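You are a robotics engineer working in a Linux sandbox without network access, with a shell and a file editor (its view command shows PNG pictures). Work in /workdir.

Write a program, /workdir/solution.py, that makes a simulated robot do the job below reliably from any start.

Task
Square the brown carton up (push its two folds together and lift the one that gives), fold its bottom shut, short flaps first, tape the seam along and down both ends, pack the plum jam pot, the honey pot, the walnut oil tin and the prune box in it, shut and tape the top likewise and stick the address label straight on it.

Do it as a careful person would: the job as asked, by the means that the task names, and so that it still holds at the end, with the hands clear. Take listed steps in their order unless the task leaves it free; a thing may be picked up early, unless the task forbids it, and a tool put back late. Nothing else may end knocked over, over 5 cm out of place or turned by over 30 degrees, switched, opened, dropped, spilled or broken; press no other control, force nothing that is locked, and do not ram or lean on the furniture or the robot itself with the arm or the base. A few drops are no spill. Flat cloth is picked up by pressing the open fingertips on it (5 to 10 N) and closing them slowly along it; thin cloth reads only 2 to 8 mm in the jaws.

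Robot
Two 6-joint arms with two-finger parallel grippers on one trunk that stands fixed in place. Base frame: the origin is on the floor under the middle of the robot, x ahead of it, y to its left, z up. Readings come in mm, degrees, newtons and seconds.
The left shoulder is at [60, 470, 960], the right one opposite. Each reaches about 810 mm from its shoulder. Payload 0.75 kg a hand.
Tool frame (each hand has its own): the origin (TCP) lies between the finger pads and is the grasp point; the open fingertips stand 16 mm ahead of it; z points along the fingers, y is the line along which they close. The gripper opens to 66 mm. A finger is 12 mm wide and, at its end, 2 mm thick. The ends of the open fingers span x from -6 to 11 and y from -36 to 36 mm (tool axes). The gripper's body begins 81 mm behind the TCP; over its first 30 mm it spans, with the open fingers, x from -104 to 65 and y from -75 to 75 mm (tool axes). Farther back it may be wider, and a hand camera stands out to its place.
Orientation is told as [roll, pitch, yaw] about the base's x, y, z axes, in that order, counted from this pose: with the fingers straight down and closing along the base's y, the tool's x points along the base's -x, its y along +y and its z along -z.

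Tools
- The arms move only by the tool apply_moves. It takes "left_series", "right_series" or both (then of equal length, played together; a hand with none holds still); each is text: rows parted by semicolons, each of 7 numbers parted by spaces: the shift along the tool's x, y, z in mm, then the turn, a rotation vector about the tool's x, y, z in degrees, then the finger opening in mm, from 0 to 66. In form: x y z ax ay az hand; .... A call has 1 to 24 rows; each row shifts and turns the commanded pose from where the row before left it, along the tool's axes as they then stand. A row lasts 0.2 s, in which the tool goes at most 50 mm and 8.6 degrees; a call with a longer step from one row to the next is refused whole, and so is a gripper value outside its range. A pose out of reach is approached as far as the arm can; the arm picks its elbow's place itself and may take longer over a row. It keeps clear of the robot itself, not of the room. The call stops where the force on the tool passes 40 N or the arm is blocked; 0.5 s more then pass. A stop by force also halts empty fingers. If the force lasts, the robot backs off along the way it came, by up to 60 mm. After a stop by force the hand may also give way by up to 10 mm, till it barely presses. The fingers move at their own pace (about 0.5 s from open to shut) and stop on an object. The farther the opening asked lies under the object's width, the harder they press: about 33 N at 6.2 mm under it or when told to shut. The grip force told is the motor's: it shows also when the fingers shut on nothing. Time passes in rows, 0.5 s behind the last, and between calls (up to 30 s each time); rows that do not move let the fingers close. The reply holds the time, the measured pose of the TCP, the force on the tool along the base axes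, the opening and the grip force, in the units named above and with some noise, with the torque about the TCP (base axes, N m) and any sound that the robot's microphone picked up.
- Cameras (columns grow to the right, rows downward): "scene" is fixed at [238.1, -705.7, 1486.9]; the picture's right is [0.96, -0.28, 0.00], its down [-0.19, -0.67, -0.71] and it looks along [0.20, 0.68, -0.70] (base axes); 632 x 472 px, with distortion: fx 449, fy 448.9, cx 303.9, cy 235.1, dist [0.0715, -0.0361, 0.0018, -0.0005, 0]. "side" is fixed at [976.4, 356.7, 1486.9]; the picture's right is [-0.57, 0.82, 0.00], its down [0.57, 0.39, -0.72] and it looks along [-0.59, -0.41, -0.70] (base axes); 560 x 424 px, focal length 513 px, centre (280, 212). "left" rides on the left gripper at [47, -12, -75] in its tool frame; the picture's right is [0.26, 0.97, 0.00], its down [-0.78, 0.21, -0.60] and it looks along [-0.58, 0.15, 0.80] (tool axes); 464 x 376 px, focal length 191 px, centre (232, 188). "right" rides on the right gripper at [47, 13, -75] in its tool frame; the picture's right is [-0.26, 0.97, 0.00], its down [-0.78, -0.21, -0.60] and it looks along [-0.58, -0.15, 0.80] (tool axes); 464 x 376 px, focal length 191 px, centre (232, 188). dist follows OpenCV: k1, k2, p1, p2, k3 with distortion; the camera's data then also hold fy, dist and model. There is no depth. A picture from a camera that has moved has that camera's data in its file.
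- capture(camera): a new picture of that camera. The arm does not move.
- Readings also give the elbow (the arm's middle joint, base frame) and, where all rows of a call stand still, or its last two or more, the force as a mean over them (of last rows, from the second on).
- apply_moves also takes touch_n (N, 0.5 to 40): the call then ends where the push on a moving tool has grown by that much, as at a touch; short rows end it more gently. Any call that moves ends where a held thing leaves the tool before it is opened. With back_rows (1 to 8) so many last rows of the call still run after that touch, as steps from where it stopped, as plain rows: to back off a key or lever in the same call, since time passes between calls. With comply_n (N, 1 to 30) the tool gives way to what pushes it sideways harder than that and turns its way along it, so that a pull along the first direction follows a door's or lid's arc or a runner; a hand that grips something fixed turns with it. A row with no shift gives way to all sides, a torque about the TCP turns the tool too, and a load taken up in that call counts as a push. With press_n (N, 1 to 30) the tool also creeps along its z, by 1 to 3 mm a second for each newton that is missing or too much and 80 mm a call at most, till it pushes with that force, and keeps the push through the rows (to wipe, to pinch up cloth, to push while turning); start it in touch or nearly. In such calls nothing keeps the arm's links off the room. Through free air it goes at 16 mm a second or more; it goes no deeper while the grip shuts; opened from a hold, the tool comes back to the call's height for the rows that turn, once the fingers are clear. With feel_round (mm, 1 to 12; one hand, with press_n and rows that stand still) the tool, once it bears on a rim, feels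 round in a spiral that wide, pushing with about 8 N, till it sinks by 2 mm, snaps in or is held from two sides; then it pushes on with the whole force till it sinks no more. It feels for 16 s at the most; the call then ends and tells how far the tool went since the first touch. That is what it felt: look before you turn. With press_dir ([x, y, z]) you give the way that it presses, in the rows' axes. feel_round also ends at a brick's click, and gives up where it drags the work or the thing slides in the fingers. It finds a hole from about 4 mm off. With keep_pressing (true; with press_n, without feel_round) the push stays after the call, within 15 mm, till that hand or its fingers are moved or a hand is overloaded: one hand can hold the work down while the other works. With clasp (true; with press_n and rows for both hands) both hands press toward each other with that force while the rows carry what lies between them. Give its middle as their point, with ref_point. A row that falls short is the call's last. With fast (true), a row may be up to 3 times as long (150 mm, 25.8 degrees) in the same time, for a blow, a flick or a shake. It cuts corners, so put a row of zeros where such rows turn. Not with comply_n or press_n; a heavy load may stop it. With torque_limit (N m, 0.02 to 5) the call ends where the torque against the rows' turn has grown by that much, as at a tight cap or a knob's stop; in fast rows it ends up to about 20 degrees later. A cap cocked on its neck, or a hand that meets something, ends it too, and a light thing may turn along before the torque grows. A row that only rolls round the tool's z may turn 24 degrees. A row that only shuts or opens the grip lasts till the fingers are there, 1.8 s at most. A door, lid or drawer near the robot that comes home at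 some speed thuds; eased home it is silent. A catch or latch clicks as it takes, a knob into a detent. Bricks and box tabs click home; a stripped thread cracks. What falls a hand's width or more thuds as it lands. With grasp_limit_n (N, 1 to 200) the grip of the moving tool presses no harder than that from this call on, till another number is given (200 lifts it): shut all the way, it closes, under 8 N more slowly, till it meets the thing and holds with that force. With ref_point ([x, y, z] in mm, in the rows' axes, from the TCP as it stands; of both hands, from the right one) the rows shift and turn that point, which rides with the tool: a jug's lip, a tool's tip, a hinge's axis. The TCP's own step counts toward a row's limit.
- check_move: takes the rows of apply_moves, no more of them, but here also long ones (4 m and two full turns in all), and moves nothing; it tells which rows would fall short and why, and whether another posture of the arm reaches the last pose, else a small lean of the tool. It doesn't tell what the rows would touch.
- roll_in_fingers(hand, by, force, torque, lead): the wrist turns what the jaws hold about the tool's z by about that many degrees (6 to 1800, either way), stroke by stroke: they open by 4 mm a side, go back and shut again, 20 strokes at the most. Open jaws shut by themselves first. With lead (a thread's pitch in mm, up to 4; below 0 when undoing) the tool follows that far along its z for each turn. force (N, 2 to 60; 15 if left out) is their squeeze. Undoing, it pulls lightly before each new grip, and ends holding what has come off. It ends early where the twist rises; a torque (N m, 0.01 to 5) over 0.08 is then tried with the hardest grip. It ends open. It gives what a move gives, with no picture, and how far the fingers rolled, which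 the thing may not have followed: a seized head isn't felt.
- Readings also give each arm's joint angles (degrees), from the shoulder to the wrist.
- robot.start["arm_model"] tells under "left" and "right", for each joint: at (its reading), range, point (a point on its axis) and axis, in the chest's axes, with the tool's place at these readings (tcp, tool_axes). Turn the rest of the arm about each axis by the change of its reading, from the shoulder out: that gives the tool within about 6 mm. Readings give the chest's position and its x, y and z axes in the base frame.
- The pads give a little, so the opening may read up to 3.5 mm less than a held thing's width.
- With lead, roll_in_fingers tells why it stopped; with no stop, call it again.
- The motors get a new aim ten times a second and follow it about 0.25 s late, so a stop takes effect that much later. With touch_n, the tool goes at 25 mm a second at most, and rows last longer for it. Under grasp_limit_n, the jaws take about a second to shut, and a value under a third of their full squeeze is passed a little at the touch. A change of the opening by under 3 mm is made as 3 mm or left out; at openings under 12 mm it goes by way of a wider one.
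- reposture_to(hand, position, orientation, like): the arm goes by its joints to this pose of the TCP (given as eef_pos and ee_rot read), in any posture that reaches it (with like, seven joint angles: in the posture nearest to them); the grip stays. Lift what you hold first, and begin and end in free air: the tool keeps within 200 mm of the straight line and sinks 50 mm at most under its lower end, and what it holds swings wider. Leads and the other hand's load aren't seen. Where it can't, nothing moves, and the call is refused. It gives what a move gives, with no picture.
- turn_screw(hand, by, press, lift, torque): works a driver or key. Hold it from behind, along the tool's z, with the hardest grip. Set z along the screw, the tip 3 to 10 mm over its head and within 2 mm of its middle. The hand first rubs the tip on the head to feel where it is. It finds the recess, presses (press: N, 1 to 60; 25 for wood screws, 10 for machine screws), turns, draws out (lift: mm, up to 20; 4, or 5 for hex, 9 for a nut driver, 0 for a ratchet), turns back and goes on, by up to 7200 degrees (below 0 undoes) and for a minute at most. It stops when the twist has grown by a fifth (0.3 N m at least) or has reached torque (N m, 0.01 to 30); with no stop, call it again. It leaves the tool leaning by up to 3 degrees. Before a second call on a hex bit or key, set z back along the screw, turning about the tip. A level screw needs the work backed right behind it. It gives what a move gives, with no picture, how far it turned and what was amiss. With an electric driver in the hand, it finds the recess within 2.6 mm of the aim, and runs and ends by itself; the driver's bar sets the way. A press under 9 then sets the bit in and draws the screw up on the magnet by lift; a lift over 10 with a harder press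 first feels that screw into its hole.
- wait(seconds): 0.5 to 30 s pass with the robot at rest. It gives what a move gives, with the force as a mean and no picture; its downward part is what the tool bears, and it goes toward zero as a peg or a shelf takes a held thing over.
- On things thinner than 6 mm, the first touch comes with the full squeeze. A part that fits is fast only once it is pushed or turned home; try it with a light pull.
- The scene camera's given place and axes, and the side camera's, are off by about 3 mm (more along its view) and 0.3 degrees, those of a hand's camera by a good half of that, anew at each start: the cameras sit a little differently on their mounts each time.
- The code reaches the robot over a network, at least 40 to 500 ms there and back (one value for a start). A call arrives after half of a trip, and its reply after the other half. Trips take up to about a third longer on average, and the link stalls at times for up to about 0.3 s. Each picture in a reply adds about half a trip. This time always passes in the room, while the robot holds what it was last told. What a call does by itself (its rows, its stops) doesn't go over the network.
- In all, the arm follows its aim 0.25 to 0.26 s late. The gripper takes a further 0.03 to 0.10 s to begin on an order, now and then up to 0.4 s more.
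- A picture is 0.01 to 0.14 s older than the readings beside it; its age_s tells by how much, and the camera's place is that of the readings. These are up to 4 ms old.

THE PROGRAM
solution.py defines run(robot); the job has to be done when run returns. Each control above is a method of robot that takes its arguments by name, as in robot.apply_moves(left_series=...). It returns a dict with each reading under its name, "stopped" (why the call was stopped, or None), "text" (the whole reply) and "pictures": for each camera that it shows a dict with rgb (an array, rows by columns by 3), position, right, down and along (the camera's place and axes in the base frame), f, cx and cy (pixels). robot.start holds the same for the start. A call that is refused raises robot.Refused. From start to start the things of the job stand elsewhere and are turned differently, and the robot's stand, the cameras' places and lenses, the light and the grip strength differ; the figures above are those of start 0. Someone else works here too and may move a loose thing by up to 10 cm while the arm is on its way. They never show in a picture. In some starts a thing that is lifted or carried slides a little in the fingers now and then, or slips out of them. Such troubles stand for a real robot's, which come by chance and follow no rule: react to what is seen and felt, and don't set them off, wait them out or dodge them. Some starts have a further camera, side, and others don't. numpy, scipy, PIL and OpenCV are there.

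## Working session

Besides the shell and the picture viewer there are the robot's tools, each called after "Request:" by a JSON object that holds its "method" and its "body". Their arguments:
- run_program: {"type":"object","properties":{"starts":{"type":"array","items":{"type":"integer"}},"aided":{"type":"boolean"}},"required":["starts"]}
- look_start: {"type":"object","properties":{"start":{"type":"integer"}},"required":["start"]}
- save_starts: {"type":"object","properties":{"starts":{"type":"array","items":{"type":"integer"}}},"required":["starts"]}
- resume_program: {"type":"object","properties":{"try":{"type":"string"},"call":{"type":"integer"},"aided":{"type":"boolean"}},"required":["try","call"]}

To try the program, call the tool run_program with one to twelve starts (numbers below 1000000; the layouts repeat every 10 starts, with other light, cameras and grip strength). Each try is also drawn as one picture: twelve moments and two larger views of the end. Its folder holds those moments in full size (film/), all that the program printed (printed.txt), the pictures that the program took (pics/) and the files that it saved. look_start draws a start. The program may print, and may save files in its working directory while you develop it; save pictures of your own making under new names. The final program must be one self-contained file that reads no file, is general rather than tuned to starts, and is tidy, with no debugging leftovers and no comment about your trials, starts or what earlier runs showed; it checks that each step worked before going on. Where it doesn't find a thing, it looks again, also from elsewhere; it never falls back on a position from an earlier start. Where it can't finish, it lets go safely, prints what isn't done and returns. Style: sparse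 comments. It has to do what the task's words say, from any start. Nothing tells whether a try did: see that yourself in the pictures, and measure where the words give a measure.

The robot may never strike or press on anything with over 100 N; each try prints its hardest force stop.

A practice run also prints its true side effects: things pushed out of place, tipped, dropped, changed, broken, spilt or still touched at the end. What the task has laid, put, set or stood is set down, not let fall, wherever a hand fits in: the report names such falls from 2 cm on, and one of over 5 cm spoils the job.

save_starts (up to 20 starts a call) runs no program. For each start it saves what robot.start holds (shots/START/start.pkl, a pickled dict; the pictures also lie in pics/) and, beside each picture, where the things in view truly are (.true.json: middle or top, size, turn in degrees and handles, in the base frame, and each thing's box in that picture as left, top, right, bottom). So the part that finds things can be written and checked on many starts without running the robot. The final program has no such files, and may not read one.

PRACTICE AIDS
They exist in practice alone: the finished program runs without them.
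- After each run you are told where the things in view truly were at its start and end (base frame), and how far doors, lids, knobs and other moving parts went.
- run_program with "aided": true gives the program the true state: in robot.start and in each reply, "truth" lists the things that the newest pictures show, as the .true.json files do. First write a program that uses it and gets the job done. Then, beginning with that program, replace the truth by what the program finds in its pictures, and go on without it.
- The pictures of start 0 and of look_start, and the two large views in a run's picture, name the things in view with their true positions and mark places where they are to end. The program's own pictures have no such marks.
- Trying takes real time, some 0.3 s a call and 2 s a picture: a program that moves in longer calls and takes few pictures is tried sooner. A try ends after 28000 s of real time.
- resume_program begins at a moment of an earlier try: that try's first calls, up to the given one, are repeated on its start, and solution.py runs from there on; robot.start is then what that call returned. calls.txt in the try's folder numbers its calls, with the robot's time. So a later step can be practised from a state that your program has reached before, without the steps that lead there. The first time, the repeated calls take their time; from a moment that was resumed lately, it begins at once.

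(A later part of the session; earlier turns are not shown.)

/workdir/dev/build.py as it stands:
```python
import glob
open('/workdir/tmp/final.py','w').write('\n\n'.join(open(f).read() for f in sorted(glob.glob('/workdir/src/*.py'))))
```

Request:
{"method": "run_program", "body": {"starts": [200,201,202,203,204,205,206,207,208,209,210,213], "aided": false}}

```text
start 200: the program ran to its end; ended at 1329 s after 901 calls; force stops 0; side effects: none; picture: runs/092_start200/film.png
truly, at the start (base frame, mm): plum jam pot middle [469.0, 216.0, 771.0], turned -115.0 degrees; brown carton inside top [424.0, 26.0, 818.0], turned -91.0 degrees; honey pot middle [355.0, 342.0, 771.0], turned 12.0 degrees; walnut oil tin middle [372.0, 255.0, 770.0], turned -86.0 degrees; prune box middle [448.0, 350.0, 760.0], turned 174.0 degrees; address label middle [397.0, -390.0, 815.0], turned -80.0 degrees; brown carton back bottom flap middle [378.0, -123.0, 751.0], turned to 0.0 degrees (shut 90.0, open 0.0); brown carton back wall middle [467.0, -124.0, 751.0], turned to 178.0 degrees (shut 90.0, open 0.0); brown carton front bottom flap middle [380.0, 27.0, 742.0], turned to 0.0 degrees (shut 90.0, open 0.0); brown carton left bottom flap middle [384.0, 62.0, 748.0], turned to 0.0 degrees (shut 90.0, open 0.0); brown carton left wall middle [469.0, 61.0, 748.0], turned to 2.0 degrees (shut 90.0, open 0.0); brown carton back top flap middle [556.0, -125.0, 751.0], turned to 0.0 degrees (shut 90.0, open 0.0); brown carton front top flap middle [558.0, 25.0, 742.0], turned to 0.0 degrees (shut 90.0, open 0.0); brown carton left top flap middle [554.0, 60.0, 748.0], turned to 0.0 degrees (shut 90.0, open 0.0); label feeder middle [422.0, -386.0, 777.0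], turned -80.0 degrees; leaflet middle [747.0, -174.0, 873.0], turned -92.0 degrees
truly, at the end (base frame, mm): brown carton middle [452.0, -15.0, 792.0], turned -130.0 degrees; address label middle [417.0, 8.0, 845.0], turned -40.0 degrees; brown carton right top flap middle [343.0, -24.0, 839.0], turned to 90.0 degrees (shut 90.0, open 0.0); brown carton right wall middle [319.0, -55.0, 792.0], turned to 87.4 degrees (shut 90.0, open 0.0); brown carton back top flap middle [359.0, 54.0, 843.0], turned to 90.0 degrees (shut 90.0, open 0.0); brown carton front top flap middle [423.0, 9.0, 843.0], turned to 90.3 degrees (shut 90.0, open 0.0); brown carton left top flap middle [439.0, 87.0, 839.0], turned to 90.0 degrees (shut 90.0, open 0.0); brown carton back wall middle [330.0, 78.0, 792.0], turned to 92.6 degrees (shut 90.0, open 0.0); brown carton left wall middle [462.0, 118.0, 792.0], turned to 87.4 degrees (shut 90.0, open 0.0); label feeder middle [422.0, -386.0, 777.0], turned -80.0 degrees
truly, parts that move: brown carton back bottom flap turns from 90 (shut) to 0 (open) degrees: 0 at the start, -94.2 to 90.3 on the way, 90 at the end; brown carton back wall turns from 90 (shut) to 0 (open) degrees: 178 at the start, 45 to 178 on the way, 92.6 at the end; brown carton front bottom flap turns from 90 (shut) to 0 (open) degrees: 0 at the start, -71.2 to 90.3 on the way, 90 at the end; brown carton left bottom flap turns from 90 (shut) to 0 (open) degrees: 0 at the start, 0 to 111.7 on the way, 89.7 at the end; brown carton left wall turns from 90 (shut) to 0 (open) degrees: 2 at the start, 2 to 135 on the way, 87.4 at the end; brown carton back top flap turns from 90 (shut) to 0 (open) degrees: 0 at the start, -74.3 to 90.3 on the way, 90 at the end;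 brown carton front top flap turns from 90 (shut) to 0 (open) degrees: 0 at the start, -79.9 to 90.3 on the way, 90.3 at the end; brown carton left top flap turns from 90 (shut) to 0 (open) degrees: 0 at the start, -75.4 to 113.7 on the way, 90 at the end
The carton is packed, taped and labelled.

start 201: the program ran to its end; ended at 1359 s after 900 calls; force stops 0; side effects: none; picture: runs/092_start201/film.png
truly, at the start (base frame, mm): brown carton middle [473.0, 35.0, 742.0], turned -90.0 degrees; plum jam pot middle [363.0, 393.0, 771.0], turned -31.0 degrees; brown carton inside top [428.0, 35.0, 818.0], turned -90.0 degrees; honey pot middle [386.0, 303.0, 771.0], turned -84.0 degrees; walnut oil tin middle [534.0, 261.0, 770.0], turned -46.0 degrees; prune box middle [548.0, 369.0, 760.0], turned -64.0 degrees; address label middle [410.0, -340.0, 815.0], turned -90.0 degrees; brown carton back bottom flap middle [384.0, -115.0, 751.0], turned to 0.0 degrees (shut 90.0, open 0.0); brown carton front bottom flap middle [384.0, 35.0, 742.0], turned to 0.0 degrees (shut 90.0, open 0.0); brown carton right bottom flap middle [388.0, -150.0, 744.0], turned to -0.0 degrees (shut 90.0, open 0.0); brown carton left bottom flap middle [388.0, 70.0, 748.0], turned to 0.0 degrees (shut 90.0, open 0.0); brown carton back wall middle [473.0, -115.0, 751.0], turned to 178.0 degrees (shut 90.0, open 0.0); brown carton right wall middle [473.0, -150.0, 744.0], turned to 2.0 degrees (shut 90.0, open 0.0); brown carton left wall middle [473.0, 70.0, 748.0], turned to 2.0 degrees (shut 90.0, open 0.0); brown carton back top flap middle [562.0, -115.0, 751.0], turned to 0.0 degrees (shut 90.0, open 0.0); brown carton front top flap middle [562.0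, 35.0, 742.0], turned to 0.0 degrees (shut 90.0, open 0.0)
truly, at the end (base frame, mm): brown carton middle [454.0, -19.0, 792.0], turned -129.0 degrees; address label middle [420.0, 3.0, 845.0], turned -39.0 degrees; brown carton right top flap middle [345.0, -30.0, 839.0], turned to 90.0 degrees (shut 90.0, open 0.0); brown carton right wall middle [322.0, -60.0, 792.0], turned to 87.6 degrees (shut 90.0, open 0.0); brown carton back top flap middle [360.0, 49.0, 843.0], turned to 90.0 degrees (shut 90.0, open 0.0); brown carton front top flap middle [424.0, 5.0, 843.0], turned to 90.3 degrees (shut 90.0, open 0.0); brown carton left top flap middle [439.0, 83.0, 839.0], turned to 90.0 degrees (shut 90.0, open 0.0); brown carton back wall middle [330.0, 73.0, 792.0], turned to 92.4 degrees (shut 90.0, open 0.0); brown carton left wall middle [462.0, 114.0, 792.0], turned to 87.6 degrees (shut 90.0, open 0.0); label feeder middle [436.0, -340.0, 777.0], turned -90.0 degrees; red tape gun middle [661.0, 212.0, 769.0], turned -88.0 degrees
truly, parts that move: brown carton back bottom flap turns from 90 (shut) to 0 (open) degrees: 0 at the start, -94.1 to 90.3 on the way, 90 at the end; brown carton front bottom flap turns from 90 (shut) to 0 (open) degrees: 0 at the start, -73.3 to 90.3 on the way, 90 at the end; brown carton right bottom flap turns from 90 (shut) to 0 (open) degrees: -0 at the start, -22.6 to 112.1 on the way, 89.7 at the end; brown carton left bottom flap turns from 90 (shut) to 0 (open) degrees: 0 at the start, 0 to 113.1 on the way, 89.7 at the end; brown carton back wall turns from 90 (shut) to 0 (open) degrees: 178 at the start, 45 to 178 on the way, 92.4 at the end; brown carton right wall turns from 90 (shut) to 0 (open) degrees: 2 at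 the start, 2 to 135 on the way, 87.6 at the end; brown carton left wall turns from 90 (shut) to 0 (open) degrees: 2 at the start, 2 to 135 on the way, 87.6 at the end; brown carton back top flap turns from 90 (shut) to 0 (open) degrees: 0 at the start, -77.8 to 90.3 on the way, 90 at the end
The carton is packed, taped and labelled.

start 202: the program ran to its end; ended at 1408 s after 888 calls; force stops 0; side effects: none; picture: runs/092_start202/film.png
truly, at the start (base frame, mm): brown carton middle [473.0, 35.0, 742.0], turned -90.0 degrees; plum jam pot middle [564.0, 254.0, 771.0], turned 180.0 degrees; brown carton inside top [428.0, 35.0, 818.0], turned -90.0 degrees; honey pot middle [377.0, 349.0, 771.0], turned -55.0 degrees; walnut oil tin middle [460.0, 241.0, 770.0], turned -15.0 degrees; prune box middle [555.0, 368.0, 760.0], turned 44.0 degrees; address label middle [410.0, -340.0, 815.0], turned -90.0 degrees; brown carton back bottom flap middle [384.0, -115.0, 751.0], turned to 0.0 degrees (shut 90.0, open 0.0); brown carton front bottom flap middle [384.0, 35.0, 742.0], turned to 0.0 degrees (shut 90.0, open 0.0); brown carton left bottom flap middle [388.0, 70.0, 748.0], turned to 0.0 degrees (shut 90.0, open 0.0); brown carton back wall middle [473.0, -115.0, 751.0], turned to 178.0 degrees (shut 90.0, open 0.0); brown carton left wall middle [473.0, 70.0, 748.0], turned to 2.0 degrees (shut 90.0, open 0.0); brown carton back top flap middle [562.0, -115.0, 751.0], turned to 0.0 degrees (shut 90.0, open 0.0); brown carton front top flap middle [562.0, 35.0, 742.0], turned to 0.0 degrees (shut 90.0, open 0.0); brown carton left top flap middle [558.0, 70.0, 748.0], turned to 0.0 degrees (shut 90.0, open 0.0); label feeder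 middle [436.0, -340.0, 777.0], turned -90.0 degrees
truly, at the end (base frame, mm): brown carton middle [455.0, -20.0, 792.0], turned -129.0 degrees; address label middle [419.0, 4.0, 845.0], turned -39.0 degrees; brown carton right top flap middle [346.0, -30.0, 839.0], turned to 90.0 degrees (shut 90.0, open 0.0); brown carton right wall middle [323.0, -60.0, 792.0], turned to 87.4 degrees (shut 90.0, open 0.0); brown carton back top flap middle [362.0, 48.0, 843.0], turned to 90.0 degrees (shut 90.0, open 0.0); brown carton front top flap middle [426.0, 4.0, 843.0], turned to 90.3 degrees (shut 90.0, open 0.0); brown carton left top flap middle [442.0, 82.0, 839.0], turned to 90.0 degrees (shut 90.0, open 0.0); brown carton back wall middle [332.0, 72.0, 792.0], turned to 92.6 degrees (shut 90.0, open 0.0); brown carton left wall middle [465.0, 113.0, 792.0], turned to 87.4 degrees (shut 90.0, open 0.0); label feeder middle [436.0, -340.0, 777.0], turned -90.0 degrees; red tape gun middle [660.0, 212.0, 769.0], turned -86.0 degrees
truly, parts that move: brown carton back bottom flap turns from 90 (shut) to 0 (open) degrees: 0 at the start, -94.5 to 90.3 on the way, 90 at the end; brown carton front bottom flap turns from 90 (shut) to 0 (open) degrees: 0 at the start, -72.1 to 90.3 on the way, 90 at the end; brown carton left bottom flap turns from 90 (shut) to 0 (open) degrees: 0 at the start, 0 to 110 on the way, 89.7 at the end; brown carton back wall turns from 90 (shut) to 0 (open) degrees: 178 at the start, 45 to 178 on the way, 92.6 at the end; brown carton left wall turns from 90 (shut) to 0 (open) degrees: 2 at the start, 2 to 135 on the way, 87.4 at the end; brown carton back top flap turns from 90 (shut) to 0 (open) degrees: 0 at the start, -74.6 to 90.3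 on the way, 90 at the end; brown carton front top flap turns from 90 (shut) to 0 (open) degrees: 0 at the start, -76.6 to 90.3 on the way, 90.3 at the end; brown carton left top flap turns from 90 (shut) to 0 (open) degrees: 0 at the start, -77.2 to 112.9 on the way, 90 at the end
The carton is packed, taped and labelled.

start 203: the program ran to its end; ended at 1200 s after 889 calls; force stops 0; side effects: none; picture: runs/092_start203/film.png
truly, at the start (base frame, mm): brown carton middle [473.0, 35.0, 742.0], turned -90.0 degrees; plum jam pot middle [407.0, 255.0, 771.0], turned -152.0 degrees; brown carton inside top [428.0, 35.0, 818.0], turned -90.0 degrees; honey pot middle [384.0, 364.0, 771.0], turned 133.0 degrees; walnut oil tin middle [505.0, 248.0, 770.0], turned 145.0 degrees; prune box middle [498.0, 345.0, 760.0], turned 54.0 degrees; address label middle [410.0, -340.0, 815.0], turned -90.0 degrees; brown carton back bottom flap middle [384.0, -115.0, 751.0], turned to 0.0 degrees (shut 90.0, open 0.0); brown carton front bottom flap middle [384.0, 35.0, 742.0], turned to 0.0 degrees (shut 90.0, open 0.0); brown carton left bottom flap middle [388.0, 70.0, 748.0], turned to 0.0 degrees (shut 90.0, open 0.0); brown carton back wall middle [473.0, -115.0, 751.0], turned to 178.0 degrees (shut 90.0, open 0.0); brown carton left wall middle [473.0, 70.0, 748.0], turned to 2.0 degrees (shut 90.0, open 0.0); brown carton back top flap middle [562.0, -115.0, 751.0], turned to 0.0 degrees (shut 90.0, open 0.0); brown carton front top flap middle [562.0, 35.0, 742.0], turned to 0.0 degrees (shut 90.0, open 0.0); brown carton left top flap middle [558.0, 70.0, 748.0], turned to 0.0 degrees (shut 90.0, open 0.0); label feeder middle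 [436.0, -340.0, 777.0], turned -90.0 degrees
truly, at the end (base frame, mm): brown carton middle [457.0, -16.0, 792.0], turned -130.0 degrees; address label middle [419.0, 8.0, 846.0], turned -40.0 degrees; brown carton right top flap middle [348.0, -26.0, 839.0], turned to 90.0 degrees (shut 90.0, open 0.0); brown carton right wall middle [324.0, -56.0, 792.0], turned to 87.4 degrees (shut 90.0, open 0.0); brown carton back top flap middle [364.0, 52.0, 843.0], turned to 90.0 degrees (shut 90.0, open 0.0); brown carton front top flap middle [428.0, 8.0, 843.0], turned to 90.3 degrees (shut 90.0, open 0.0); brown carton left top flap middle [444.0, 86.0, 839.0], turned to 90.0 degrees (shut 90.0, open 0.0); brown carton back wall middle [335.0, 77.0, 792.0], turned to 92.6 degrees (shut 90.0, open 0.0); brown carton left wall middle [467.0, 116.0, 792.0], turned to 87.4 degrees (shut 90.0, open 0.0); label feeder middle [436.0, -340.0, 777.0], turned -90.0 degrees; red tape gun middle [652.0, 213.0, 769.0], turned -86.0 degrees
truly, parts that move: brown carton back bottom flap turns from 90 (shut) to 0 (open) degrees: 0 at the start, -94 to 90.3 on the way, 90 at the end; brown carton front bottom flap turns from 90 (shut) to 0 (open) degrees: 0 at the start, -72.4 to 90.3 on the way, 90 at the end; brown carton left bottom flap turns from 90 (shut) to 0 (open) degrees: 0 at the start, -0.1 to 111.8 on the way, 89.7 at the end; brown carton back wall turns from 90 (shut) to 0 (open) degrees: 178 at the start, 45 to 178 on the way, 92.6 at the end; brown carton left wall turns from 90 (shut) to 0 (open) degrees: 2 at the start, 2 to 135 on the way, 87.4 at the end; brown carton back top flap turns from 90 (shut) to 0 (open) degrees: 0 at the start, -77.6 to 90.3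 on the way, 90 at the end; brown carton front top flap turns from 90 (shut) to 0 (open) degrees: 0 at the start, -80.6 to 90.3 on the way, 90.3 at the end; brown carton left top flap turns from 90 (shut) to 0 (open) degrees: 0 at the start, -77.6 to 113.7 on the way, 90 at the end
The carton is packed, taped and labelled.

start 204: the program ran to its end; ended at 1200 s after 895 calls; force stops 0; side effects: none; picture: runs/092_start204/film.png
truly, at the start (base frame, mm): brown carton middle [473.0, 35.0, 742.0], turned -90.0 degrees; plum jam pot middle [413.0, 262.0, 771.0], turned 138.0 degrees; brown carton inside top [428.0, 35.0, 818.0], turned -90.0 degrees; honey pot middle [371.0, 371.0, 771.0], turned 111.0 degrees; walnut oil tin middle [539.0, 235.0, 770.0], turned -114.0 degrees; prune box middle [555.0, 368.0, 760.0], turned -115.0 degrees; address label middle [410.0, -340.0, 815.0], turned -90.0 degrees; brown carton back bottom flap middle [384.0, -115.0, 751.0], turned to 0.0 degrees (shut 90.0, open 0.0); brown carton right bottom flap middle [388.0, -150.0, 744.0], turned to -0.0 degrees (shut 90.0, open 0.0); brown carton front bottom flap middle [384.0, 35.0, 742.0], turned to 0.0 degrees (shut 90.0, open 0.0); brown carton left bottom flap middle [388.0, 70.0, 748.0], turned to 0.0 degrees (shut 90.0, open 0.0); brown carton back wall middle [473.0, -115.0, 751.0], turned to 178.0 degrees (shut 90.0, open 0.0); brown carton right wall middle [473.0, -150.0, 744.0], turned to 2.0 degrees (shut 90.0, open 0.0); brown carton left wall middle [473.0, 70.0, 748.0], turned to 2.0 degrees (shut 90.0, open 0.0); brown carton back top flap middle [562.0, -115.0, 751.0], turned to 0.0 degrees (shut 90.0, open 0.0); brown carton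 right top flap middle [558.0, -150.0, 744.0], turned to -0.0 degrees (shut 90.0, open 0.0)
truly, at the end (base frame, mm): brown carton middle [444.0, -15.0, 792.0], turned -130.0 degrees; address label middle [405.0, 10.0, 845.0], turned -40.0 degrees; brown carton right top flap middle [335.0, -24.0, 839.0], turned to 90.0 degrees (shut 90.0, open 0.0); brown carton right wall middle [312.0, -55.0, 792.0], turned to 87.4 degrees (shut 90.0, open 0.0); brown carton back top flap middle [351.0, 53.0, 843.0], turned to 90.0 degrees (shut 90.0, open 0.0); brown carton front top flap middle [415.0, 9.0, 843.0], turned to 90.3 degrees (shut 90.0, open 0.0); brown carton left top flap middle [431.0, 87.0, 839.0], turned to 90.0 degrees (shut 90.0, open 0.0); brown carton back wall middle [322.0, 78.0, 792.0], turned to 92.6 degrees (shut 90.0, open 0.0); brown carton left wall middle [454.0, 118.0, 792.0], turned to 87.4 degrees (shut 90.0, open 0.0); brown carton back bottom flap middle [351.0, 53.0, 742.0], turned to 90.0 degrees (shut 90.0, open 0.0); label feeder middle [436.0, -340.0, 777.0], turned -90.0 degrees
truly, parts that move: brown carton back bottom flap turns from 90 (shut) to 0 (open) degrees: 0 at the start, -92.3 to 90.3 on the way, 90 at the end; brown carton right bottom flap turns from 90 (shut) to 0 (open) degrees: -0 at the start, -19.2 to 111.7 on the way, 89.7 at the end; brown carton front bottom flap turns from 90 (shut) to 0 (open) degrees: 0 at the start, -72.1 to 90.3 on the way, 90 at the end; brown carton left bottom flap turns from 90 (shut) to 0 (open) degrees: 0 at the start, 0 to 112.4 on the way, 89.7 at the end; brown carton back wall turns from 90 (shut) to 0 (open) degrees: 178 at the start, 45 to 178 on the way, 92.6 at the end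; brown carton right wall turns from 90 (shut) to 0 (open) degrees: 2 at the start, 2 to 135 on the way, 87.4 at the end; brown carton left wall turns from 90 (shut) to 0 (open) degrees: 2 at the start, 2 to 135 on the way, 87.4 at the end; brown carton back top flap turns from 90 (shut) to 0 (open) degrees: 0 at the start, -75.5 to 90.3 on the way, 90 at the end
The carton is packed, taped and labelled.

start 205: the program ran to its end; ended at 1605 s after 901 calls; force stops 0; side effects: none; picture: runs/092_start205/film.png
truly, at the start (base frame, mm): brown carton middle [432.0, 32.0, 742.0], turned -95.0 degrees; plum jam pot middle [418.0, 238.0, 771.0], turned 26.0 degrees; brown carton inside top [387.0, 36.0, 818.0], turned -95.0 degrees; honey pot middle [361.0, 328.0, 771.0], turned -90.0 degrees; walnut oil tin middle [554.0, 285.0, 770.0], turned -103.0 degrees; prune box middle [463.0, 385.0, 760.0], turned 128.0 degrees; address label middle [432.0, -349.0, 815.0], turned -84.0 degrees; brown carton back bottom flap middle [330.0, -109.0, 751.0], turned to 0.0 degrees (shut 90.0, open 0.0); brown carton back wall middle [418.0, -117.0, 751.0], turned to 178.0 degrees (shut 90.0, open 0.0); brown carton front bottom flap middle [343.0, 40.0, 742.0], turned to 0.0 degrees (shut 90.0, open 0.0); brown carton right bottom flap middle [330.0, -145.0, 744.0], turned to -0.0 degrees (shut 90.0, open 0.0); brown carton left bottom flap middle [350.0, 75.0, 748.0], turned to 0.0 degrees (shut 90.0, open 0.0); brown carton right wall middle [415.0, -152.0, 744.0], turned to 2.0 degrees (shut 90.0, open 0.0); brown carton left wall middle [435.0, 67.0, 748.0], turned to 2.0 degrees (shut 90.0, open 0.0); brown carton back top flap middle [507.0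, -125.0, 751.0], turned to 0.0 degrees (shut 90.0, open 0.0); brown carton front top flap middle [520.0, 24.0, 742.0], turned to 0.0 degrees (shut 90.0, open 0.0)
truly, at the end (base frame, mm): brown carton middle [464.0, -20.0, 792.0], turned -130.0 degrees; address label middle [428.0, 5.0, 845.0], turned -40.0 degrees; brown carton right top flap middle [354.0, -28.0, 839.0], turned to 90.0 degrees (shut 90.0, open 0.0); brown carton right wall middle [331.0, -58.0, 792.0], turned to 87.4 degrees (shut 90.0, open 0.0); brown carton back top flap middle [371.0, 50.0, 843.0], turned to 89.9 degrees (shut 90.0, open 0.0); brown carton front top flap middle [435.0, 5.0, 843.0], turned to 90.3 degrees (shut 90.0, open 0.0); brown carton left top flap middle [452.0, 83.0, 839.0], turned to 90.0 degrees (shut 90.0, open 0.0); brown carton back wall middle [342.0, 74.0, 792.0], turned to 92.6 degrees (shut 90.0, open 0.0); brown carton left wall middle [475.0, 113.0, 792.0], turned to 87.4 degrees (shut 90.0, open 0.0); label feeder middle [458.0, -346.0, 777.0], turned -84.0 degrees
truly, parts that move: brown carton back bottom flap turns from 90 (shut) to 0 (open) degrees: 0 at the start, -93 to 90.3 on the way, 90 at the end; brown carton back wall turns from 90 (shut) to 0 (open) degrees: 178 at the start, 45 to 178 on the way, 92.6 at the end; brown carton front bottom flap turns from 90 (shut) to 0 (open) degrees: 0 at the start, -72.1 to 90.3 on the way, 90 at the end; brown carton right bottom flap turns from 90 (shut) to 0 (open) degrees: -0 at the start, -21.1 to 115 on the way, 89.7 at the end; brown carton left bottom flap turns from 90 (shut) to 0 (open) degrees: 0 at the start, 0 to 112.2 on the way, 89.7 at the end; brown carton right wall turns from 90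 (shut) to 0 (open) degrees: 2 at the start, 2 to 135 on the way, 87.4 at the end; brown carton left wall turns from 90 (shut) to 0 (open) degrees: 2 at the start, 2 to 135 on the way, 87.4 at the end; brown carton back top flap turns from 90 (shut) to 0 (open) degrees: 0 at the start, -78.1 to 90.3 on the way, 89.9 at the end
The carton is packed, taped and labelled.

start 206: the program ran to its end; ended at 1230 s after 900 calls; force stops 0; side effects: none; picture: runs/092_start206/film.png
truly, at the start (base frame, mm): brown carton middle [437.0, 58.0, 742.0], turned -84.0 degrees; plum jam pot middle [438.0, 317.0, 771.0], turned -175.0 degrees; brown carton inside top [392.0, 54.0, 818.0], turned -84.0 degrees; honey pot middle [326.0, 291.0, 771.0], turned -158.0 degrees; walnut oil tin middle [502.0, 234.0, 770.0], turned -131.0 degrees; prune box middle [528.0, 382.0, 760.0], turned 49.0 degrees; address label middle [413.0, -366.0, 815.0], turned -73.0 degrees; brown carton back bottom flap middle [364.0, -100.0, 751.0], turned to 0.0 degrees (shut 90.0, open 0.0); brown carton back wall middle [453.0, -91.0, 751.0], turned to 178.0 degrees (shut 90.0, open 0.0); brown carton front bottom flap middle [348.0, 49.0, 742.0], turned to 0.0 degrees (shut 90.0, open 0.0); brown carton left bottom flap middle [348.0, 84.0, 748.0], turned to 0.0 degrees (shut 90.0, open 0.0); brown carton left wall middle [433.0, 93.0, 748.0], turned to 2.0 degrees (shut 90.0, open 0.0); brown carton back top flap middle [541.0, -81.0, 751.0], turned to 0.0 degrees (shut 90.0, open 0.0); brown carton front top flap middle [525.0, 68.0, 742.0], turned to 0.0 degrees (shut 90.0, open 0.0); brown carton left top flap middle [517.0, 102.0, 748.0], turned to 0.0 degrees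 (shut 90.0, open 0.0); label feeder middle [438.0, -358.0, 777.0], turned -73.0 degrees
truly, at the end (base frame, mm): brown carton middle [458.0, -20.0, 792.0], turned -131.0 degrees; address label middle [419.0, 6.0, 845.0], turned -42.0 degrees; brown carton right top flap middle [348.0, -27.0, 839.0], turned to 90.0 degrees (shut 90.0, open 0.0); brown carton back top flap middle [366.0, 50.0, 843.0], turned to 90.0 degrees (shut 90.0, open 0.0); brown carton left top flap middle [447.0, 82.0, 839.0], turned to 90.0 degrees (shut 90.0, open 0.0); brown carton right wall middle [324.0, -57.0, 792.0], turned to 87.4 degrees (shut 90.0, open 0.0); brown carton front top flap middle [429.0, 5.0, 843.0], turned to 90.3 degrees (shut 90.0, open 0.0); brown carton back wall middle [338.0, 75.0, 792.0], turned to 92.6 degrees (shut 90.0, open 0.0); brown carton left wall middle [471.0, 112.0, 792.0], turned to 87.4 degrees (shut 90.0, open 0.0); label feeder middle [438.0, -358.0, 777.0], turned -73.0 degrees; red tape gun middle [663.0, 227.0, 769.0], turned -90.0 degrees
truly, parts that move: brown carton back bottom flap turns from 90 (shut) to 0 (open) degrees: 0 at the start, -94.2 to 90.3 on the way, 90 at the end; brown carton back wall turns from 90 (shut) to 0 (open) degrees: 178 at the start, 45 to 178 on the way, 92.6 at the end; brown carton front bottom flap turns from 90 (shut) to 0 (open) degrees: 0 at the start, -71.8 to 90.3 on the way, 90 at the end; brown carton left bottom flap turns from 90 (shut) to 0 (open) degrees: 0 at the start, 0 to 110.5 on the way, 89.7 at the end; brown carton left wall turns from 90 (shut) to 0 (open) degrees: 2 at the start, 2 to 135 on the way, 87.4 at the end; brown carton back top flap turns from 90 (shut) to 0 (open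) degrees: 0 at the start, -76.2 to 90.3 on the way, 90 at the end; brown carton front top flap turns from 90 (shut) to 0 (open) degrees: 0 at the start, -80.9 to 90.3 on the way, 90.3 at the end; brown carton left top flap turns from 90 (shut) to 0 (open) degrees: 0 at the start, -77 to 113.8 on the way, 90 at the end
The carton is packed, taped and labelled.

start 207: the program ran to its end; ended at 1465 s after 945 calls; force stops 0; side effects: none; picture: runs/092_start207/film.png
truly, at the start (base frame, mm): brown carton middle [475.0, -4.0, 742.0], turned -83.0 degrees; plum jam pot middle [358.0, 233.0, 771.0], turned -127.0 degrees; brown carton inside top [431.0, -9.0, 818.0], turned -83.0 degrees; honey pot middle [412.0, 340.0, 771.0], turned 138.0 degrees; walnut oil tin middle [478.0, 235.0, 770.0], turned -14.0 degrees; prune box middle [559.0, 338.0, 760.0], turned -125.0 degrees; address label middle [496.0, -357.0, 815.0], turned -87.0 degrees; brown carton front bottom flap middle [387.0, -15.0, 742.0], turned to 0.0 degrees (shut 90.0, open 0.0); brown carton left bottom flap middle [386.0, 21.0, 748.0], turned to 0.0 degrees (shut 90.0, open 0.0); brown carton back bottom flap middle [404.0, -163.0, 751.0], turned to 0.0 degrees (shut 90.0, open 0.0); brown carton left wall middle [471.0, 31.0, 748.0], turned to 2.0 degrees (shut 90.0, open 0.0); brown carton right bottom flap middle [413.0, -198.0, 744.0], turned to -0.0 degrees (shut 90.0, open 0.0); brown carton back wall middle [493.0, -153.0, 751.0], turned to 178.0 degrees (shut 90.0, open 0.0); brown carton left top flap middle [555.0, 41.0, 748.0], turned to 0.0 degrees (shut 90.0, open 0.0); brown carton front top flap middle [563.0, 7.0, 742.0], turned to 0.0 degrees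 (shut 90.0, open 0.0); brown carton back top flap middle [581.0, -142.0, 751.0], turned to 0.0 degrees (shut 90.0, open 0.0)
truly, at the end (base frame, mm): brown carton middle [453.0, -17.0, 792.0], turned -130.0 degrees; address label middle [417.0, 7.0, 845.0], turned -39.0 degrees; brown carton right top flap middle [344.0, -26.0, 839.0], turned to 90.0 degrees (shut 90.0, open 0.0); brown carton right wall middle [320.0, -57.0, 792.0], turned to 87.5 degrees (shut 90.0, open 0.0); brown carton back top flap middle [360.0, 52.0, 843.0], turned to 90.0 degrees (shut 90.0, open 0.0); brown carton front top flap middle [423.0, 7.0, 843.0], turned to 90.3 degrees (shut 90.0, open 0.0); brown carton left top flap middle [440.0, 85.0, 839.0], turned to 90.0 degrees (shut 90.0, open 0.0); brown carton back wall middle [330.0, 76.0, 792.0], turned to 92.5 degrees (shut 90.0, open 0.0); brown carton left wall middle [463.0, 116.0, 792.0], turned to 87.5 degrees (shut 90.0, open 0.0); label feeder middle [522.0, -356.0, 777.0], turned -87.0 degrees
truly, parts that move: brown carton front bottom flap turns from 90 (shut) to 0 (open) degrees: 0 at the start, -72.2 to 90.3 on the way, 90 at the end; brown carton left bottom flap turns from 90 (shut) to 0 (open) degrees: 0 at the start, 0 to 115.2 on the way, 89.7 at the end; brown carton back bottom flap turns from 90 (shut) to 0 (open) degrees: 0 at the start, -91.9 to 90.3 on the way, 90 at the end; brown carton left wall turns from 90 (shut) to 0 (open) degrees: 2 at the start, 2 to 135 on the way, 87.5 at the end; brown carton right bottom flap turns from 90 (shut) to 0 (open) degrees: -0 at the start, -19 to 113.5 on the way, 89.7 at the end; brown carton back wall turns from 90 (shut) to 0 (open) degrees: 178 at the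 start, 45 to 178 on the way, 92.5 at the end; brown carton left top flap turns from 90 (shut) to 0 (open) degrees: 0 at the start, -76.3 to 113.8 on the way, 90 at the end; brown carton front top flap turns from 90 (shut) to 0 (open) degrees: 0 at the start, -81.1 to 90.3 on the way, 90.3 at the end
The carton is packed, taped and labelled.

start 208: the program ran to its end; ended at 1227 s after 898 calls; force stops 0; side effects: none; picture: runs/092_start208/film.png
truly, at the start (base frame, mm): brown carton middle [411.0, 33.0, 742.0], turned -90.0 degrees; plum jam pot middle [374.0, 249.0, 771.0], turned 139.0 degrees; brown carton inside top [367.0, 33.0, 818.0], turned -90.0 degrees; honey pot middle [379.0, 347.0, 771.0], turned -51.0 degrees; walnut oil tin middle [469.0, 249.0, 770.0], turned 35.0 degrees; prune box middle [576.0, 292.0, 760.0], turned 17.0 degrees; address label middle [518.0, -339.0, 815.0], turned -107.0 degrees; brown carton back wall middle [412.0, -116.0, 751.0], turned to 178.0 degrees (shut 90.0, open 0.0); brown carton back bottom flap middle [323.0, -117.0, 751.0], turned to 0.0 degrees (shut 90.0, open 0.0); brown carton right bottom flap middle [328.0, -152.0, 744.0], turned to -0.0 degrees (shut 90.0, open 0.0); brown carton back top flap middle [501.0, -116.0, 751.0], turned to 0.0 degrees (shut 90.0, open 0.0); brown carton front bottom flap middle [323.0, 33.0, 742.0], turned to 0.0 degrees (shut 90.0, open 0.0); brown carton left wall middle [411.0, 69.0, 748.0], turned to 2.0 degrees (shut 90.0, open 0.0); brown carton front top flap middle [500.0, 34.0, 742.0], turned to 0.0 degrees (shut 90.0, open 0.0); brown carton left bottom flap middle [326.0, 68.0, 748.0], turned to 0.0 degrees (shut 90.0, open 0.0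); brown carton left top flap middle [496.0, 69.0, 748.0], turned to 0.0 degrees (shut 90.0, open 0.0)
truly, at the end (base frame, mm): brown carton middle [450.0, -16.0, 792.0], turned -128.0 degrees; address label middle [413.0, 8.0, 846.0], turned -39.0 degrees; brown carton right top flap middle [340.0, -28.0, 839.0], turned to 90.0 degrees (shut 90.0, open 0.0); brown carton right wall middle [318.0, -59.0, 792.0], turned to 87.4 degrees (shut 90.0, open 0.0); brown carton back top flap middle [355.0, 51.0, 843.0], turned to 90.0 degrees (shut 90.0, open 0.0); brown carton front top flap middle [420.0, 8.0, 843.0], turned to 90.3 degrees (shut 90.0, open 0.0); brown carton left top flap middle [434.0, 86.0, 839.0], turned to 90.0 degrees (shut 90.0, open 0.0); brown carton back wall middle [325.0, 74.0, 792.0], turned to 92.6 degrees (shut 90.0, open 0.0); brown carton left wall middle [457.0, 117.0, 792.0], turned to 87.4 degrees (shut 90.0, open 0.0); label feeder middle [543.0, -347.0, 777.0], turned -107.0 degrees
truly, parts that move: brown carton back wall turns from 90 (shut) to 0 (open) degrees: 178 at the start, 45 to 178 on the way, 92.6 at the end; brown carton back bottom flap turns from 90 (shut) to 0 (open) degrees: 0 at the start, -93.8 to 90.3 on the way, 90 at the end; brown carton right bottom flap turns from 90 (shut) to 0 (open) degrees: -0 at the start, -20.6 to 112.9 on the way, 89.7 at the end; brown carton back top flap turns from 90 (shut) to 0 (open) degrees: 0 at the start, -76.7 to 90.3 on the way, 90 at the end; brown carton front bottom flap turns from 90 (shut) to 0 (open) degrees: 0 at the start, -72.1 to 90.3 on the way, 90 at the end; brown carton left wall turns from 90 (shut) to 0 (open) degrees: 2 at the start, 2 to 135 on the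 way, 87.4 at the end; brown carton front top flap turns from 90 (shut) to 0 (open) degrees: 0 at the start, -80.6 to 90.3 on the way, 90.3 at the end; brown carton left bottom flap turns from 90 (shut) to 0 (open) degrees: 0 at the start, 0 to 109.6 on the way, 89.7 at the end
The carton is packed, taped and labelled.

start 209: the program ran to its end; ended at 1167 s after 892 calls; force stops 0; side effects: none; picture: runs/092_start209/film.png
truly, at the start (base frame, mm): plum jam pot middle [325.0, 234.0, 771.0], turned 32.0 degrees; brown carton inside top [400.0, 0.0, 818.0], turned -82.0 degrees; honey pot middle [423.0, 269.0, 771.0], turned -94.0 degrees; walnut oil tin middle [532.0, 248.0, 770.0], turned 94.0 degrees; prune box middle [423.0, 367.0, 760.0], turned -140.0 degrees; address label middle [530.0, -350.0, 815.0], turned -100.0 degrees; brown carton front bottom flap middle [356.0, -7.0, 742.0], turned to 0.0 degrees (shut 90.0, open 0.0); brown carton left bottom flap middle [355.0, 29.0, 748.0], turned to 0.0 degrees (shut 90.0, open 0.0); brown carton back bottom flap middle [378.0, -155.0, 751.0], turned to 0.0 degrees (shut 90.0, open 0.0); brown carton right bottom flap middle [387.0, -189.0, 744.0], turned to -0.0 degrees (shut 90.0, open 0.0); brown carton left wall middle [439.0, 41.0, 748.0], turned to 2.0 degrees (shut 90.0, open 0.0); brown carton back wall middle [466.0, -142.0, 751.0], turned to 178.0 degrees (shut 90.0, open 0.0); brown carton right wall middle [471.0, -177.0, 744.0], turned to 2.0 degrees (shut 90.0, open 0.0); brown carton left top flap middle [523.0, 53.0, 748.0], turned to 0.0 degrees (shut 90.0, open 0.0); brown carton front top flap middle [532.0, 19.0, 742.0], turned to 0.0 degrees (shut 90.0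, open 0.0); brown carton back top flap middle [554.0, -129.0, 751.0], turned to 0.0 degrees (shut 90.0, open 0.0)
truly, at the end (base frame, mm): brown carton middle [461.0, -5.0, 792.0], turned -128.0 degrees; address label middle [425.0, 18.0, 845.0], turned -38.0 degrees; brown carton right top flap middle [351.0, -17.0, 839.0], turned to 90.0 degrees (shut 90.0, open 0.0); brown carton right wall middle [329.0, -47.0, 792.0], turned to 87.4 degrees (shut 90.0, open 0.0); brown carton back top flap middle [366.0, 62.0, 843.0], turned to 90.0 degrees (shut 90.0, open 0.0); brown carton front top flap middle [431.0, 19.0, 843.0], turned to 90.3 degrees (shut 90.0, open 0.0); brown carton left top flap middle [445.0, 97.0, 839.0], turned to 90.0 degrees (shut 90.0, open 0.0); brown carton back wall middle [336.0, 85.0, 792.0], turned to 92.6 degrees (shut 90.0, open 0.0); brown carton left wall middle [468.0, 128.0, 792.0], turned to 87.4 degrees (shut 90.0, open 0.0); label feeder middle [556.0, -354.0, 777.0], turned -100.0 degrees
truly, parts that move: brown carton front bottom flap turns from 90 (shut) to 0 (open) degrees: 0 at the start, -72.5 to 90.3 on the way, 90 at the end; brown carton left bottom flap turns from 90 (shut) to 0 (open) degrees: 0 at the start, 0 to 108.8 on the way, 89.7 at the end; brown carton back bottom flap turns from 90 (shut) to 0 (open) degrees: 0 at the start, -92.9 to 90.3 on the way, 90 at the end; brown carton right bottom flap turns from 90 (shut) to 0 (open) degrees: -0 at the start, -17.8 to 112.9 on the way, 89.7 at the end; brown carton left wall turns from 90 (shut) to 0 (open) degrees: 2 at the start, 2 to 135 on the way, 87.4 at the end; brown carton back wall turns from 90 (shut) to 0 (open) degrees: 178 at the start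, 45 to 178 on the way, 92.6 at the end; brown carton right wall turns from 90 (shut) to 0 (open) degrees: 2 at the start, 2 to 135 on the way, 87.4 at the end; brown carton left top flap turns from 90 (shut) to 0 (open) degrees: 0 at the start, -74.5 to 113.8 on the way, 90 at the end
The carton is packed, taped and labelled.

start 210: the program ran to its end; ended at 1121 s after 899 calls; force stops 0; side effects: none; picture: runs/092_start210/film.png
truly, at the start (base frame, mm): brown carton middle [469.0, 26.0, 742.0], turned -91.0 degrees; plum jam pot middle [469.0, 216.0, 771.0], turned -115.0 degrees; brown carton inside top [424.0, 26.0, 818.0], turned -91.0 degrees; honey pot middle [355.0, 342.0, 771.0], turned 12.0 degrees; walnut oil tin middle [372.0, 255.0, 770.0], turned -86.0 degrees; prune box middle [448.0, 350.0, 760.0], turned 174.0 degrees; address label middle [397.0, -390.0, 815.0], turned -80.0 degrees; brown carton back bottom flap middle [378.0, -123.0, 751.0], turned to 0.0 degrees (shut 90.0, open 0.0); brown carton front bottom flap middle [380.0, 27.0, 742.0], turned to 0.0 degrees (shut 90.0, open 0.0); brown carton left bottom flap middle [384.0, 62.0, 748.0], turned to 0.0 degrees (shut 90.0, open 0.0); brown carton back wall middle [467.0, -124.0, 751.0], turned to 178.0 degrees (shut 90.0, open 0.0); brown carton left wall middle [469.0, 61.0, 748.0], turned to 2.0 degrees (shut 90.0, open 0.0); brown carton back top flap middle [556.0, -125.0, 751.0], turned to 0.0 degrees (shut 90.0, open 0.0); brown carton front top flap middle [558.0, 25.0, 742.0], turned to 0.0 degrees (shut 90.0, open 0.0); brown carton left top flap middle [554.0, 60.0, 748.0], turned to 0.0 degrees (shut 90.0, open 0.0); label feeder middle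 [422.0, -386.0, 777.0], turned -80.0 degrees
truly, at the end (base frame, mm): brown carton middle [451.0, -13.0, 792.0], turned -129.0 degrees; address label middle [414.0, 12.0, 845.0], turned -39.0 degrees; brown carton right top flap middle [342.0, -23.0, 839.0], turned to 90.0 degrees (shut 90.0, open 0.0); brown carton right wall middle [319.0, -53.0, 792.0], turned to 87.4 degrees (shut 90.0, open 0.0); brown carton back top flap middle [358.0, 55.0, 843.0], turned to 90.0 degrees (shut 90.0, open 0.0); brown carton front top flap middle [421.0, 11.0, 843.0], turned to 90.3 degrees (shut 90.0, open 0.0); brown carton left top flap middle [438.0, 89.0, 839.0], turned to 90.0 degrees (shut 90.0, open 0.0); brown carton back wall middle [328.0, 80.0, 792.0], turned to 92.6 degrees (shut 90.0, open 0.0); brown carton left wall middle [460.0, 120.0, 792.0], turned to 87.4 degrees (shut 90.0, open 0.0); label feeder middle [422.0, -386.0, 777.0], turned -80.0 degrees
truly, parts that move: brown carton back bottom flap turns from 90 (shut) to 0 (open) degrees: 0 at the start, -94.4 to 90.3 on the way, 90 at the end; brown carton front bottom flap turns from 90 (shut) to 0 (open) degrees: 0 at the start, -71.8 to 90.3 on the way, 90 at the end; brown carton left bottom flap turns from 90 (shut) to 0 (open) degrees: 0 at the start, 0 to 112.1 on the way, 89.7 at the end; brown carton back wall turns from 90 (shut) to 0 (open) degrees: 178 at the start, 45 to 178 on the way, 92.6 at the end; brown carton left wall turns from 90 (shut) to 0 (open) degrees: 2 at the start, 2 to 135 on the way, 87.4 at the end; brown carton back top flap turns from 90 (shut) to 0 (open) degrees: 0 at the start, -77.9 to 90.3 on the way, 90 at the end; brown carton front top flap turns from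 90 (shut) to 0 (open) degrees: 0 at the start, -79 to 90.3 on the way, 90.3 at the end; brown carton left top flap turns from 90 (shut) to 0 (open) degrees: 0 at the start, -74.8 to 113.8 on the way, 90 at the end
The carton is packed, taped and labelled.

start 213: the program ran to its end; ended at 1136 s after 894 calls; force stops 0; side effects: none; picture: runs/092_start213/film.png
truly, at the start (base frame, mm): brown carton middle [473.0, 35.0, 742.0], turned -90.0 degrees; plum jam pot middle [407.0, 255.0, 771.0], turned -152.0 degrees; brown carton inside top [428.0, 35.0, 818.0], turned -90.0 degrees; honey pot middle [384.0, 364.0, 771.0], turned 133.0 degrees; walnut oil tin middle [505.0, 248.0, 770.0], turned 145.0 degrees; prune box middle [498.0, 345.0, 760.0], turned 54.0 degrees; address label middle [410.0, -340.0, 815.0], turned -90.0 degrees; brown carton back bottom flap middle [384.0, -115.0, 751.0], turned to 0.0 degrees (shut 90.0, open 0.0); brown carton right bottom flap middle [388.0, -150.0, 744.0], turned to -0.0 degrees (shut 90.0, open 0.0); brown carton back wall middle [473.0, -115.0, 751.0], turned to 178.0 degrees (shut 90.0, open 0.0); brown carton front bottom flap middle [384.0, 35.0, 742.0], turned to 0.0 degrees (shut 90.0, open 0.0); brown carton right wall middle [473.0, -150.0, 744.0], turned to 2.0 degrees (shut 90.0, open 0.0); brown carton left bottom flap middle [388.0, 70.0, 748.0], turned to 0.0 degrees (shut 90.0, open 0.0); brown carton left wall middle [473.0, 70.0, 748.0], turned to 2.0 degrees (shut 90.0, open 0.0); brown carton back top flap middle [562.0, -115.0, 751.0], turned to 0.0 degrees (shut 90.0, open 0.0); brown carton right top flap middle [558.0, -150.0, 744.0], turned to -0.0 degrees (shut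 90.0, open 0.0)
truly, at the end (base frame, mm): brown carton middle [448.0, -7.0, 792.0], turned -128.0 degrees; address label middle [411.0, 17.0, 845.0], turned -38.0 degrees; brown carton right top flap middle [339.0, -19.0, 839.0], turned to 90.0 degrees (shut 90.0, open 0.0); brown carton right wall middle [316.0, -50.0, 792.0], turned to 87.4 degrees (shut 90.0, open 0.0); brown carton back top flap middle [353.0, 59.0, 843.0], turned to 90.0 degrees (shut 90.0, open 0.0); brown carton front top flap middle [418.0, 17.0, 843.0], turned to 90.3 degrees (shut 90.0, open 0.0); brown carton left top flap middle [432.0, 95.0, 839.0], turned to 90.0 degrees (shut 90.0, open 0.0); brown carton right bottom flap middle [339.0, -19.0, 745.0], turned to 89.7 degrees (shut 90.0, open 0.0); brown carton back wall middle [323.0, 83.0, 792.0], turned to 92.6 degrees (shut 90.0, open 0.0); brown carton left wall middle [455.0, 126.0, 792.0], turned to 87.4 degrees (shut 90.0, open 0.0); brown carton back bottom flap middle [353.0, 59.0, 742.0], turned to 90.0 degrees (shut 90.0, open 0.0); label feeder middle [436.0, -340.0, 777.0], turned -90.0 degrees
truly, parts that move: brown carton back bottom flap turns from 90 (shut) to 0 (open) degrees: 0 at the start, -92.1 to 90.3 on the way, 90 at the end; brown carton right bottom flap turns from 90 (shut) to 0 (open) degrees: -0 at the start, -18.9 to 113.8 on the way, 89.7 at the end; brown carton back wall turns from 90 (shut) to 0 (open) degrees: 178 at the start, 45 to 178 on the way, 92.6 at the end; brown carton front bottom flap turns from 90 (shut) to 0 (open) degrees: 0 at the start, -72.6 to 90.3 on the way, 90 at the end; brown carton right wall turns from 90 (shut) to 0 (open) degrees: 2 at the start, 2 to 135 on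 the way, 87.4 at the end; brown carton left bottom flap turns from 90 (shut) to 0 (open) degrees: 0 at the start, 0 to 110.9 on the way, 89.7 at the end; brown carton left wall turns from 90 (shut) to 0 (open) degrees: 2 at the start, 2 to 135 on the way, 87.4 at the end; brown carton back top flap turns from 90 (shut) to 0 (open) degrees: 0 at the start, -76.1 to 90.3 on the way, 90 at the end
The carton is packed, taped and labelled.
```

```bash
cd /workdir
ls runs/092_start200 runs/092_start200/film; ls runs/092_start200/pics | head -8; ls runs/092_start200/pics | wc -l; sed -n '1,6p;540,552p' runs/092_start200/calls.txt | cut -c1-200; cat runs/092_start200/printed.txt; ls runs/092_start200/pics | tail -12
```

```text
runs/092_start200:
calls.txt
film
film.png
pics
printed.txt
solution.py

runs/092_start200/film:
00_0s.png
01_101s.png
02_283s.png
03_464s.png
04_590s.png
05_715s.png
06_872s.png
07_937s.png
08_1010s.png
09_1125s.png
10_1187s.png
11_1329s.png
000_left.json
000_left.png
000_right.json
000_right.png
000_scene.json
000_scene.png
000_side.json
000_side.png
526
1 3.8 s apply_moves
2 7.4 s apply_moves
3 8.6 s wait
4 8.9 s capture
5 14.6 s apply_moves
6 15.8 s apply_moves
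540 799.2 s apply_moves
541 800.6 s apply_moves
542 802.0 s apply_moves
543 803.5 s apply_moves
544 805.6 s apply_moves
545 808.8 s apply_moves
546 809.1 s capture
547 809.5 s capture
548 809.9 s capture
549 810.2 s capture
550 813.5 s apply_moves
551 816.1 s apply_moves
552 817.4 s wait
The carton is packed, taped and labelled.
902_right.json
902_right.png
927_left.json
927_left.png
928_scene.json
928_scene.png
929_side.json
929_side.png
930_left.json
930_left.png
931_right.json
931_right.png
```

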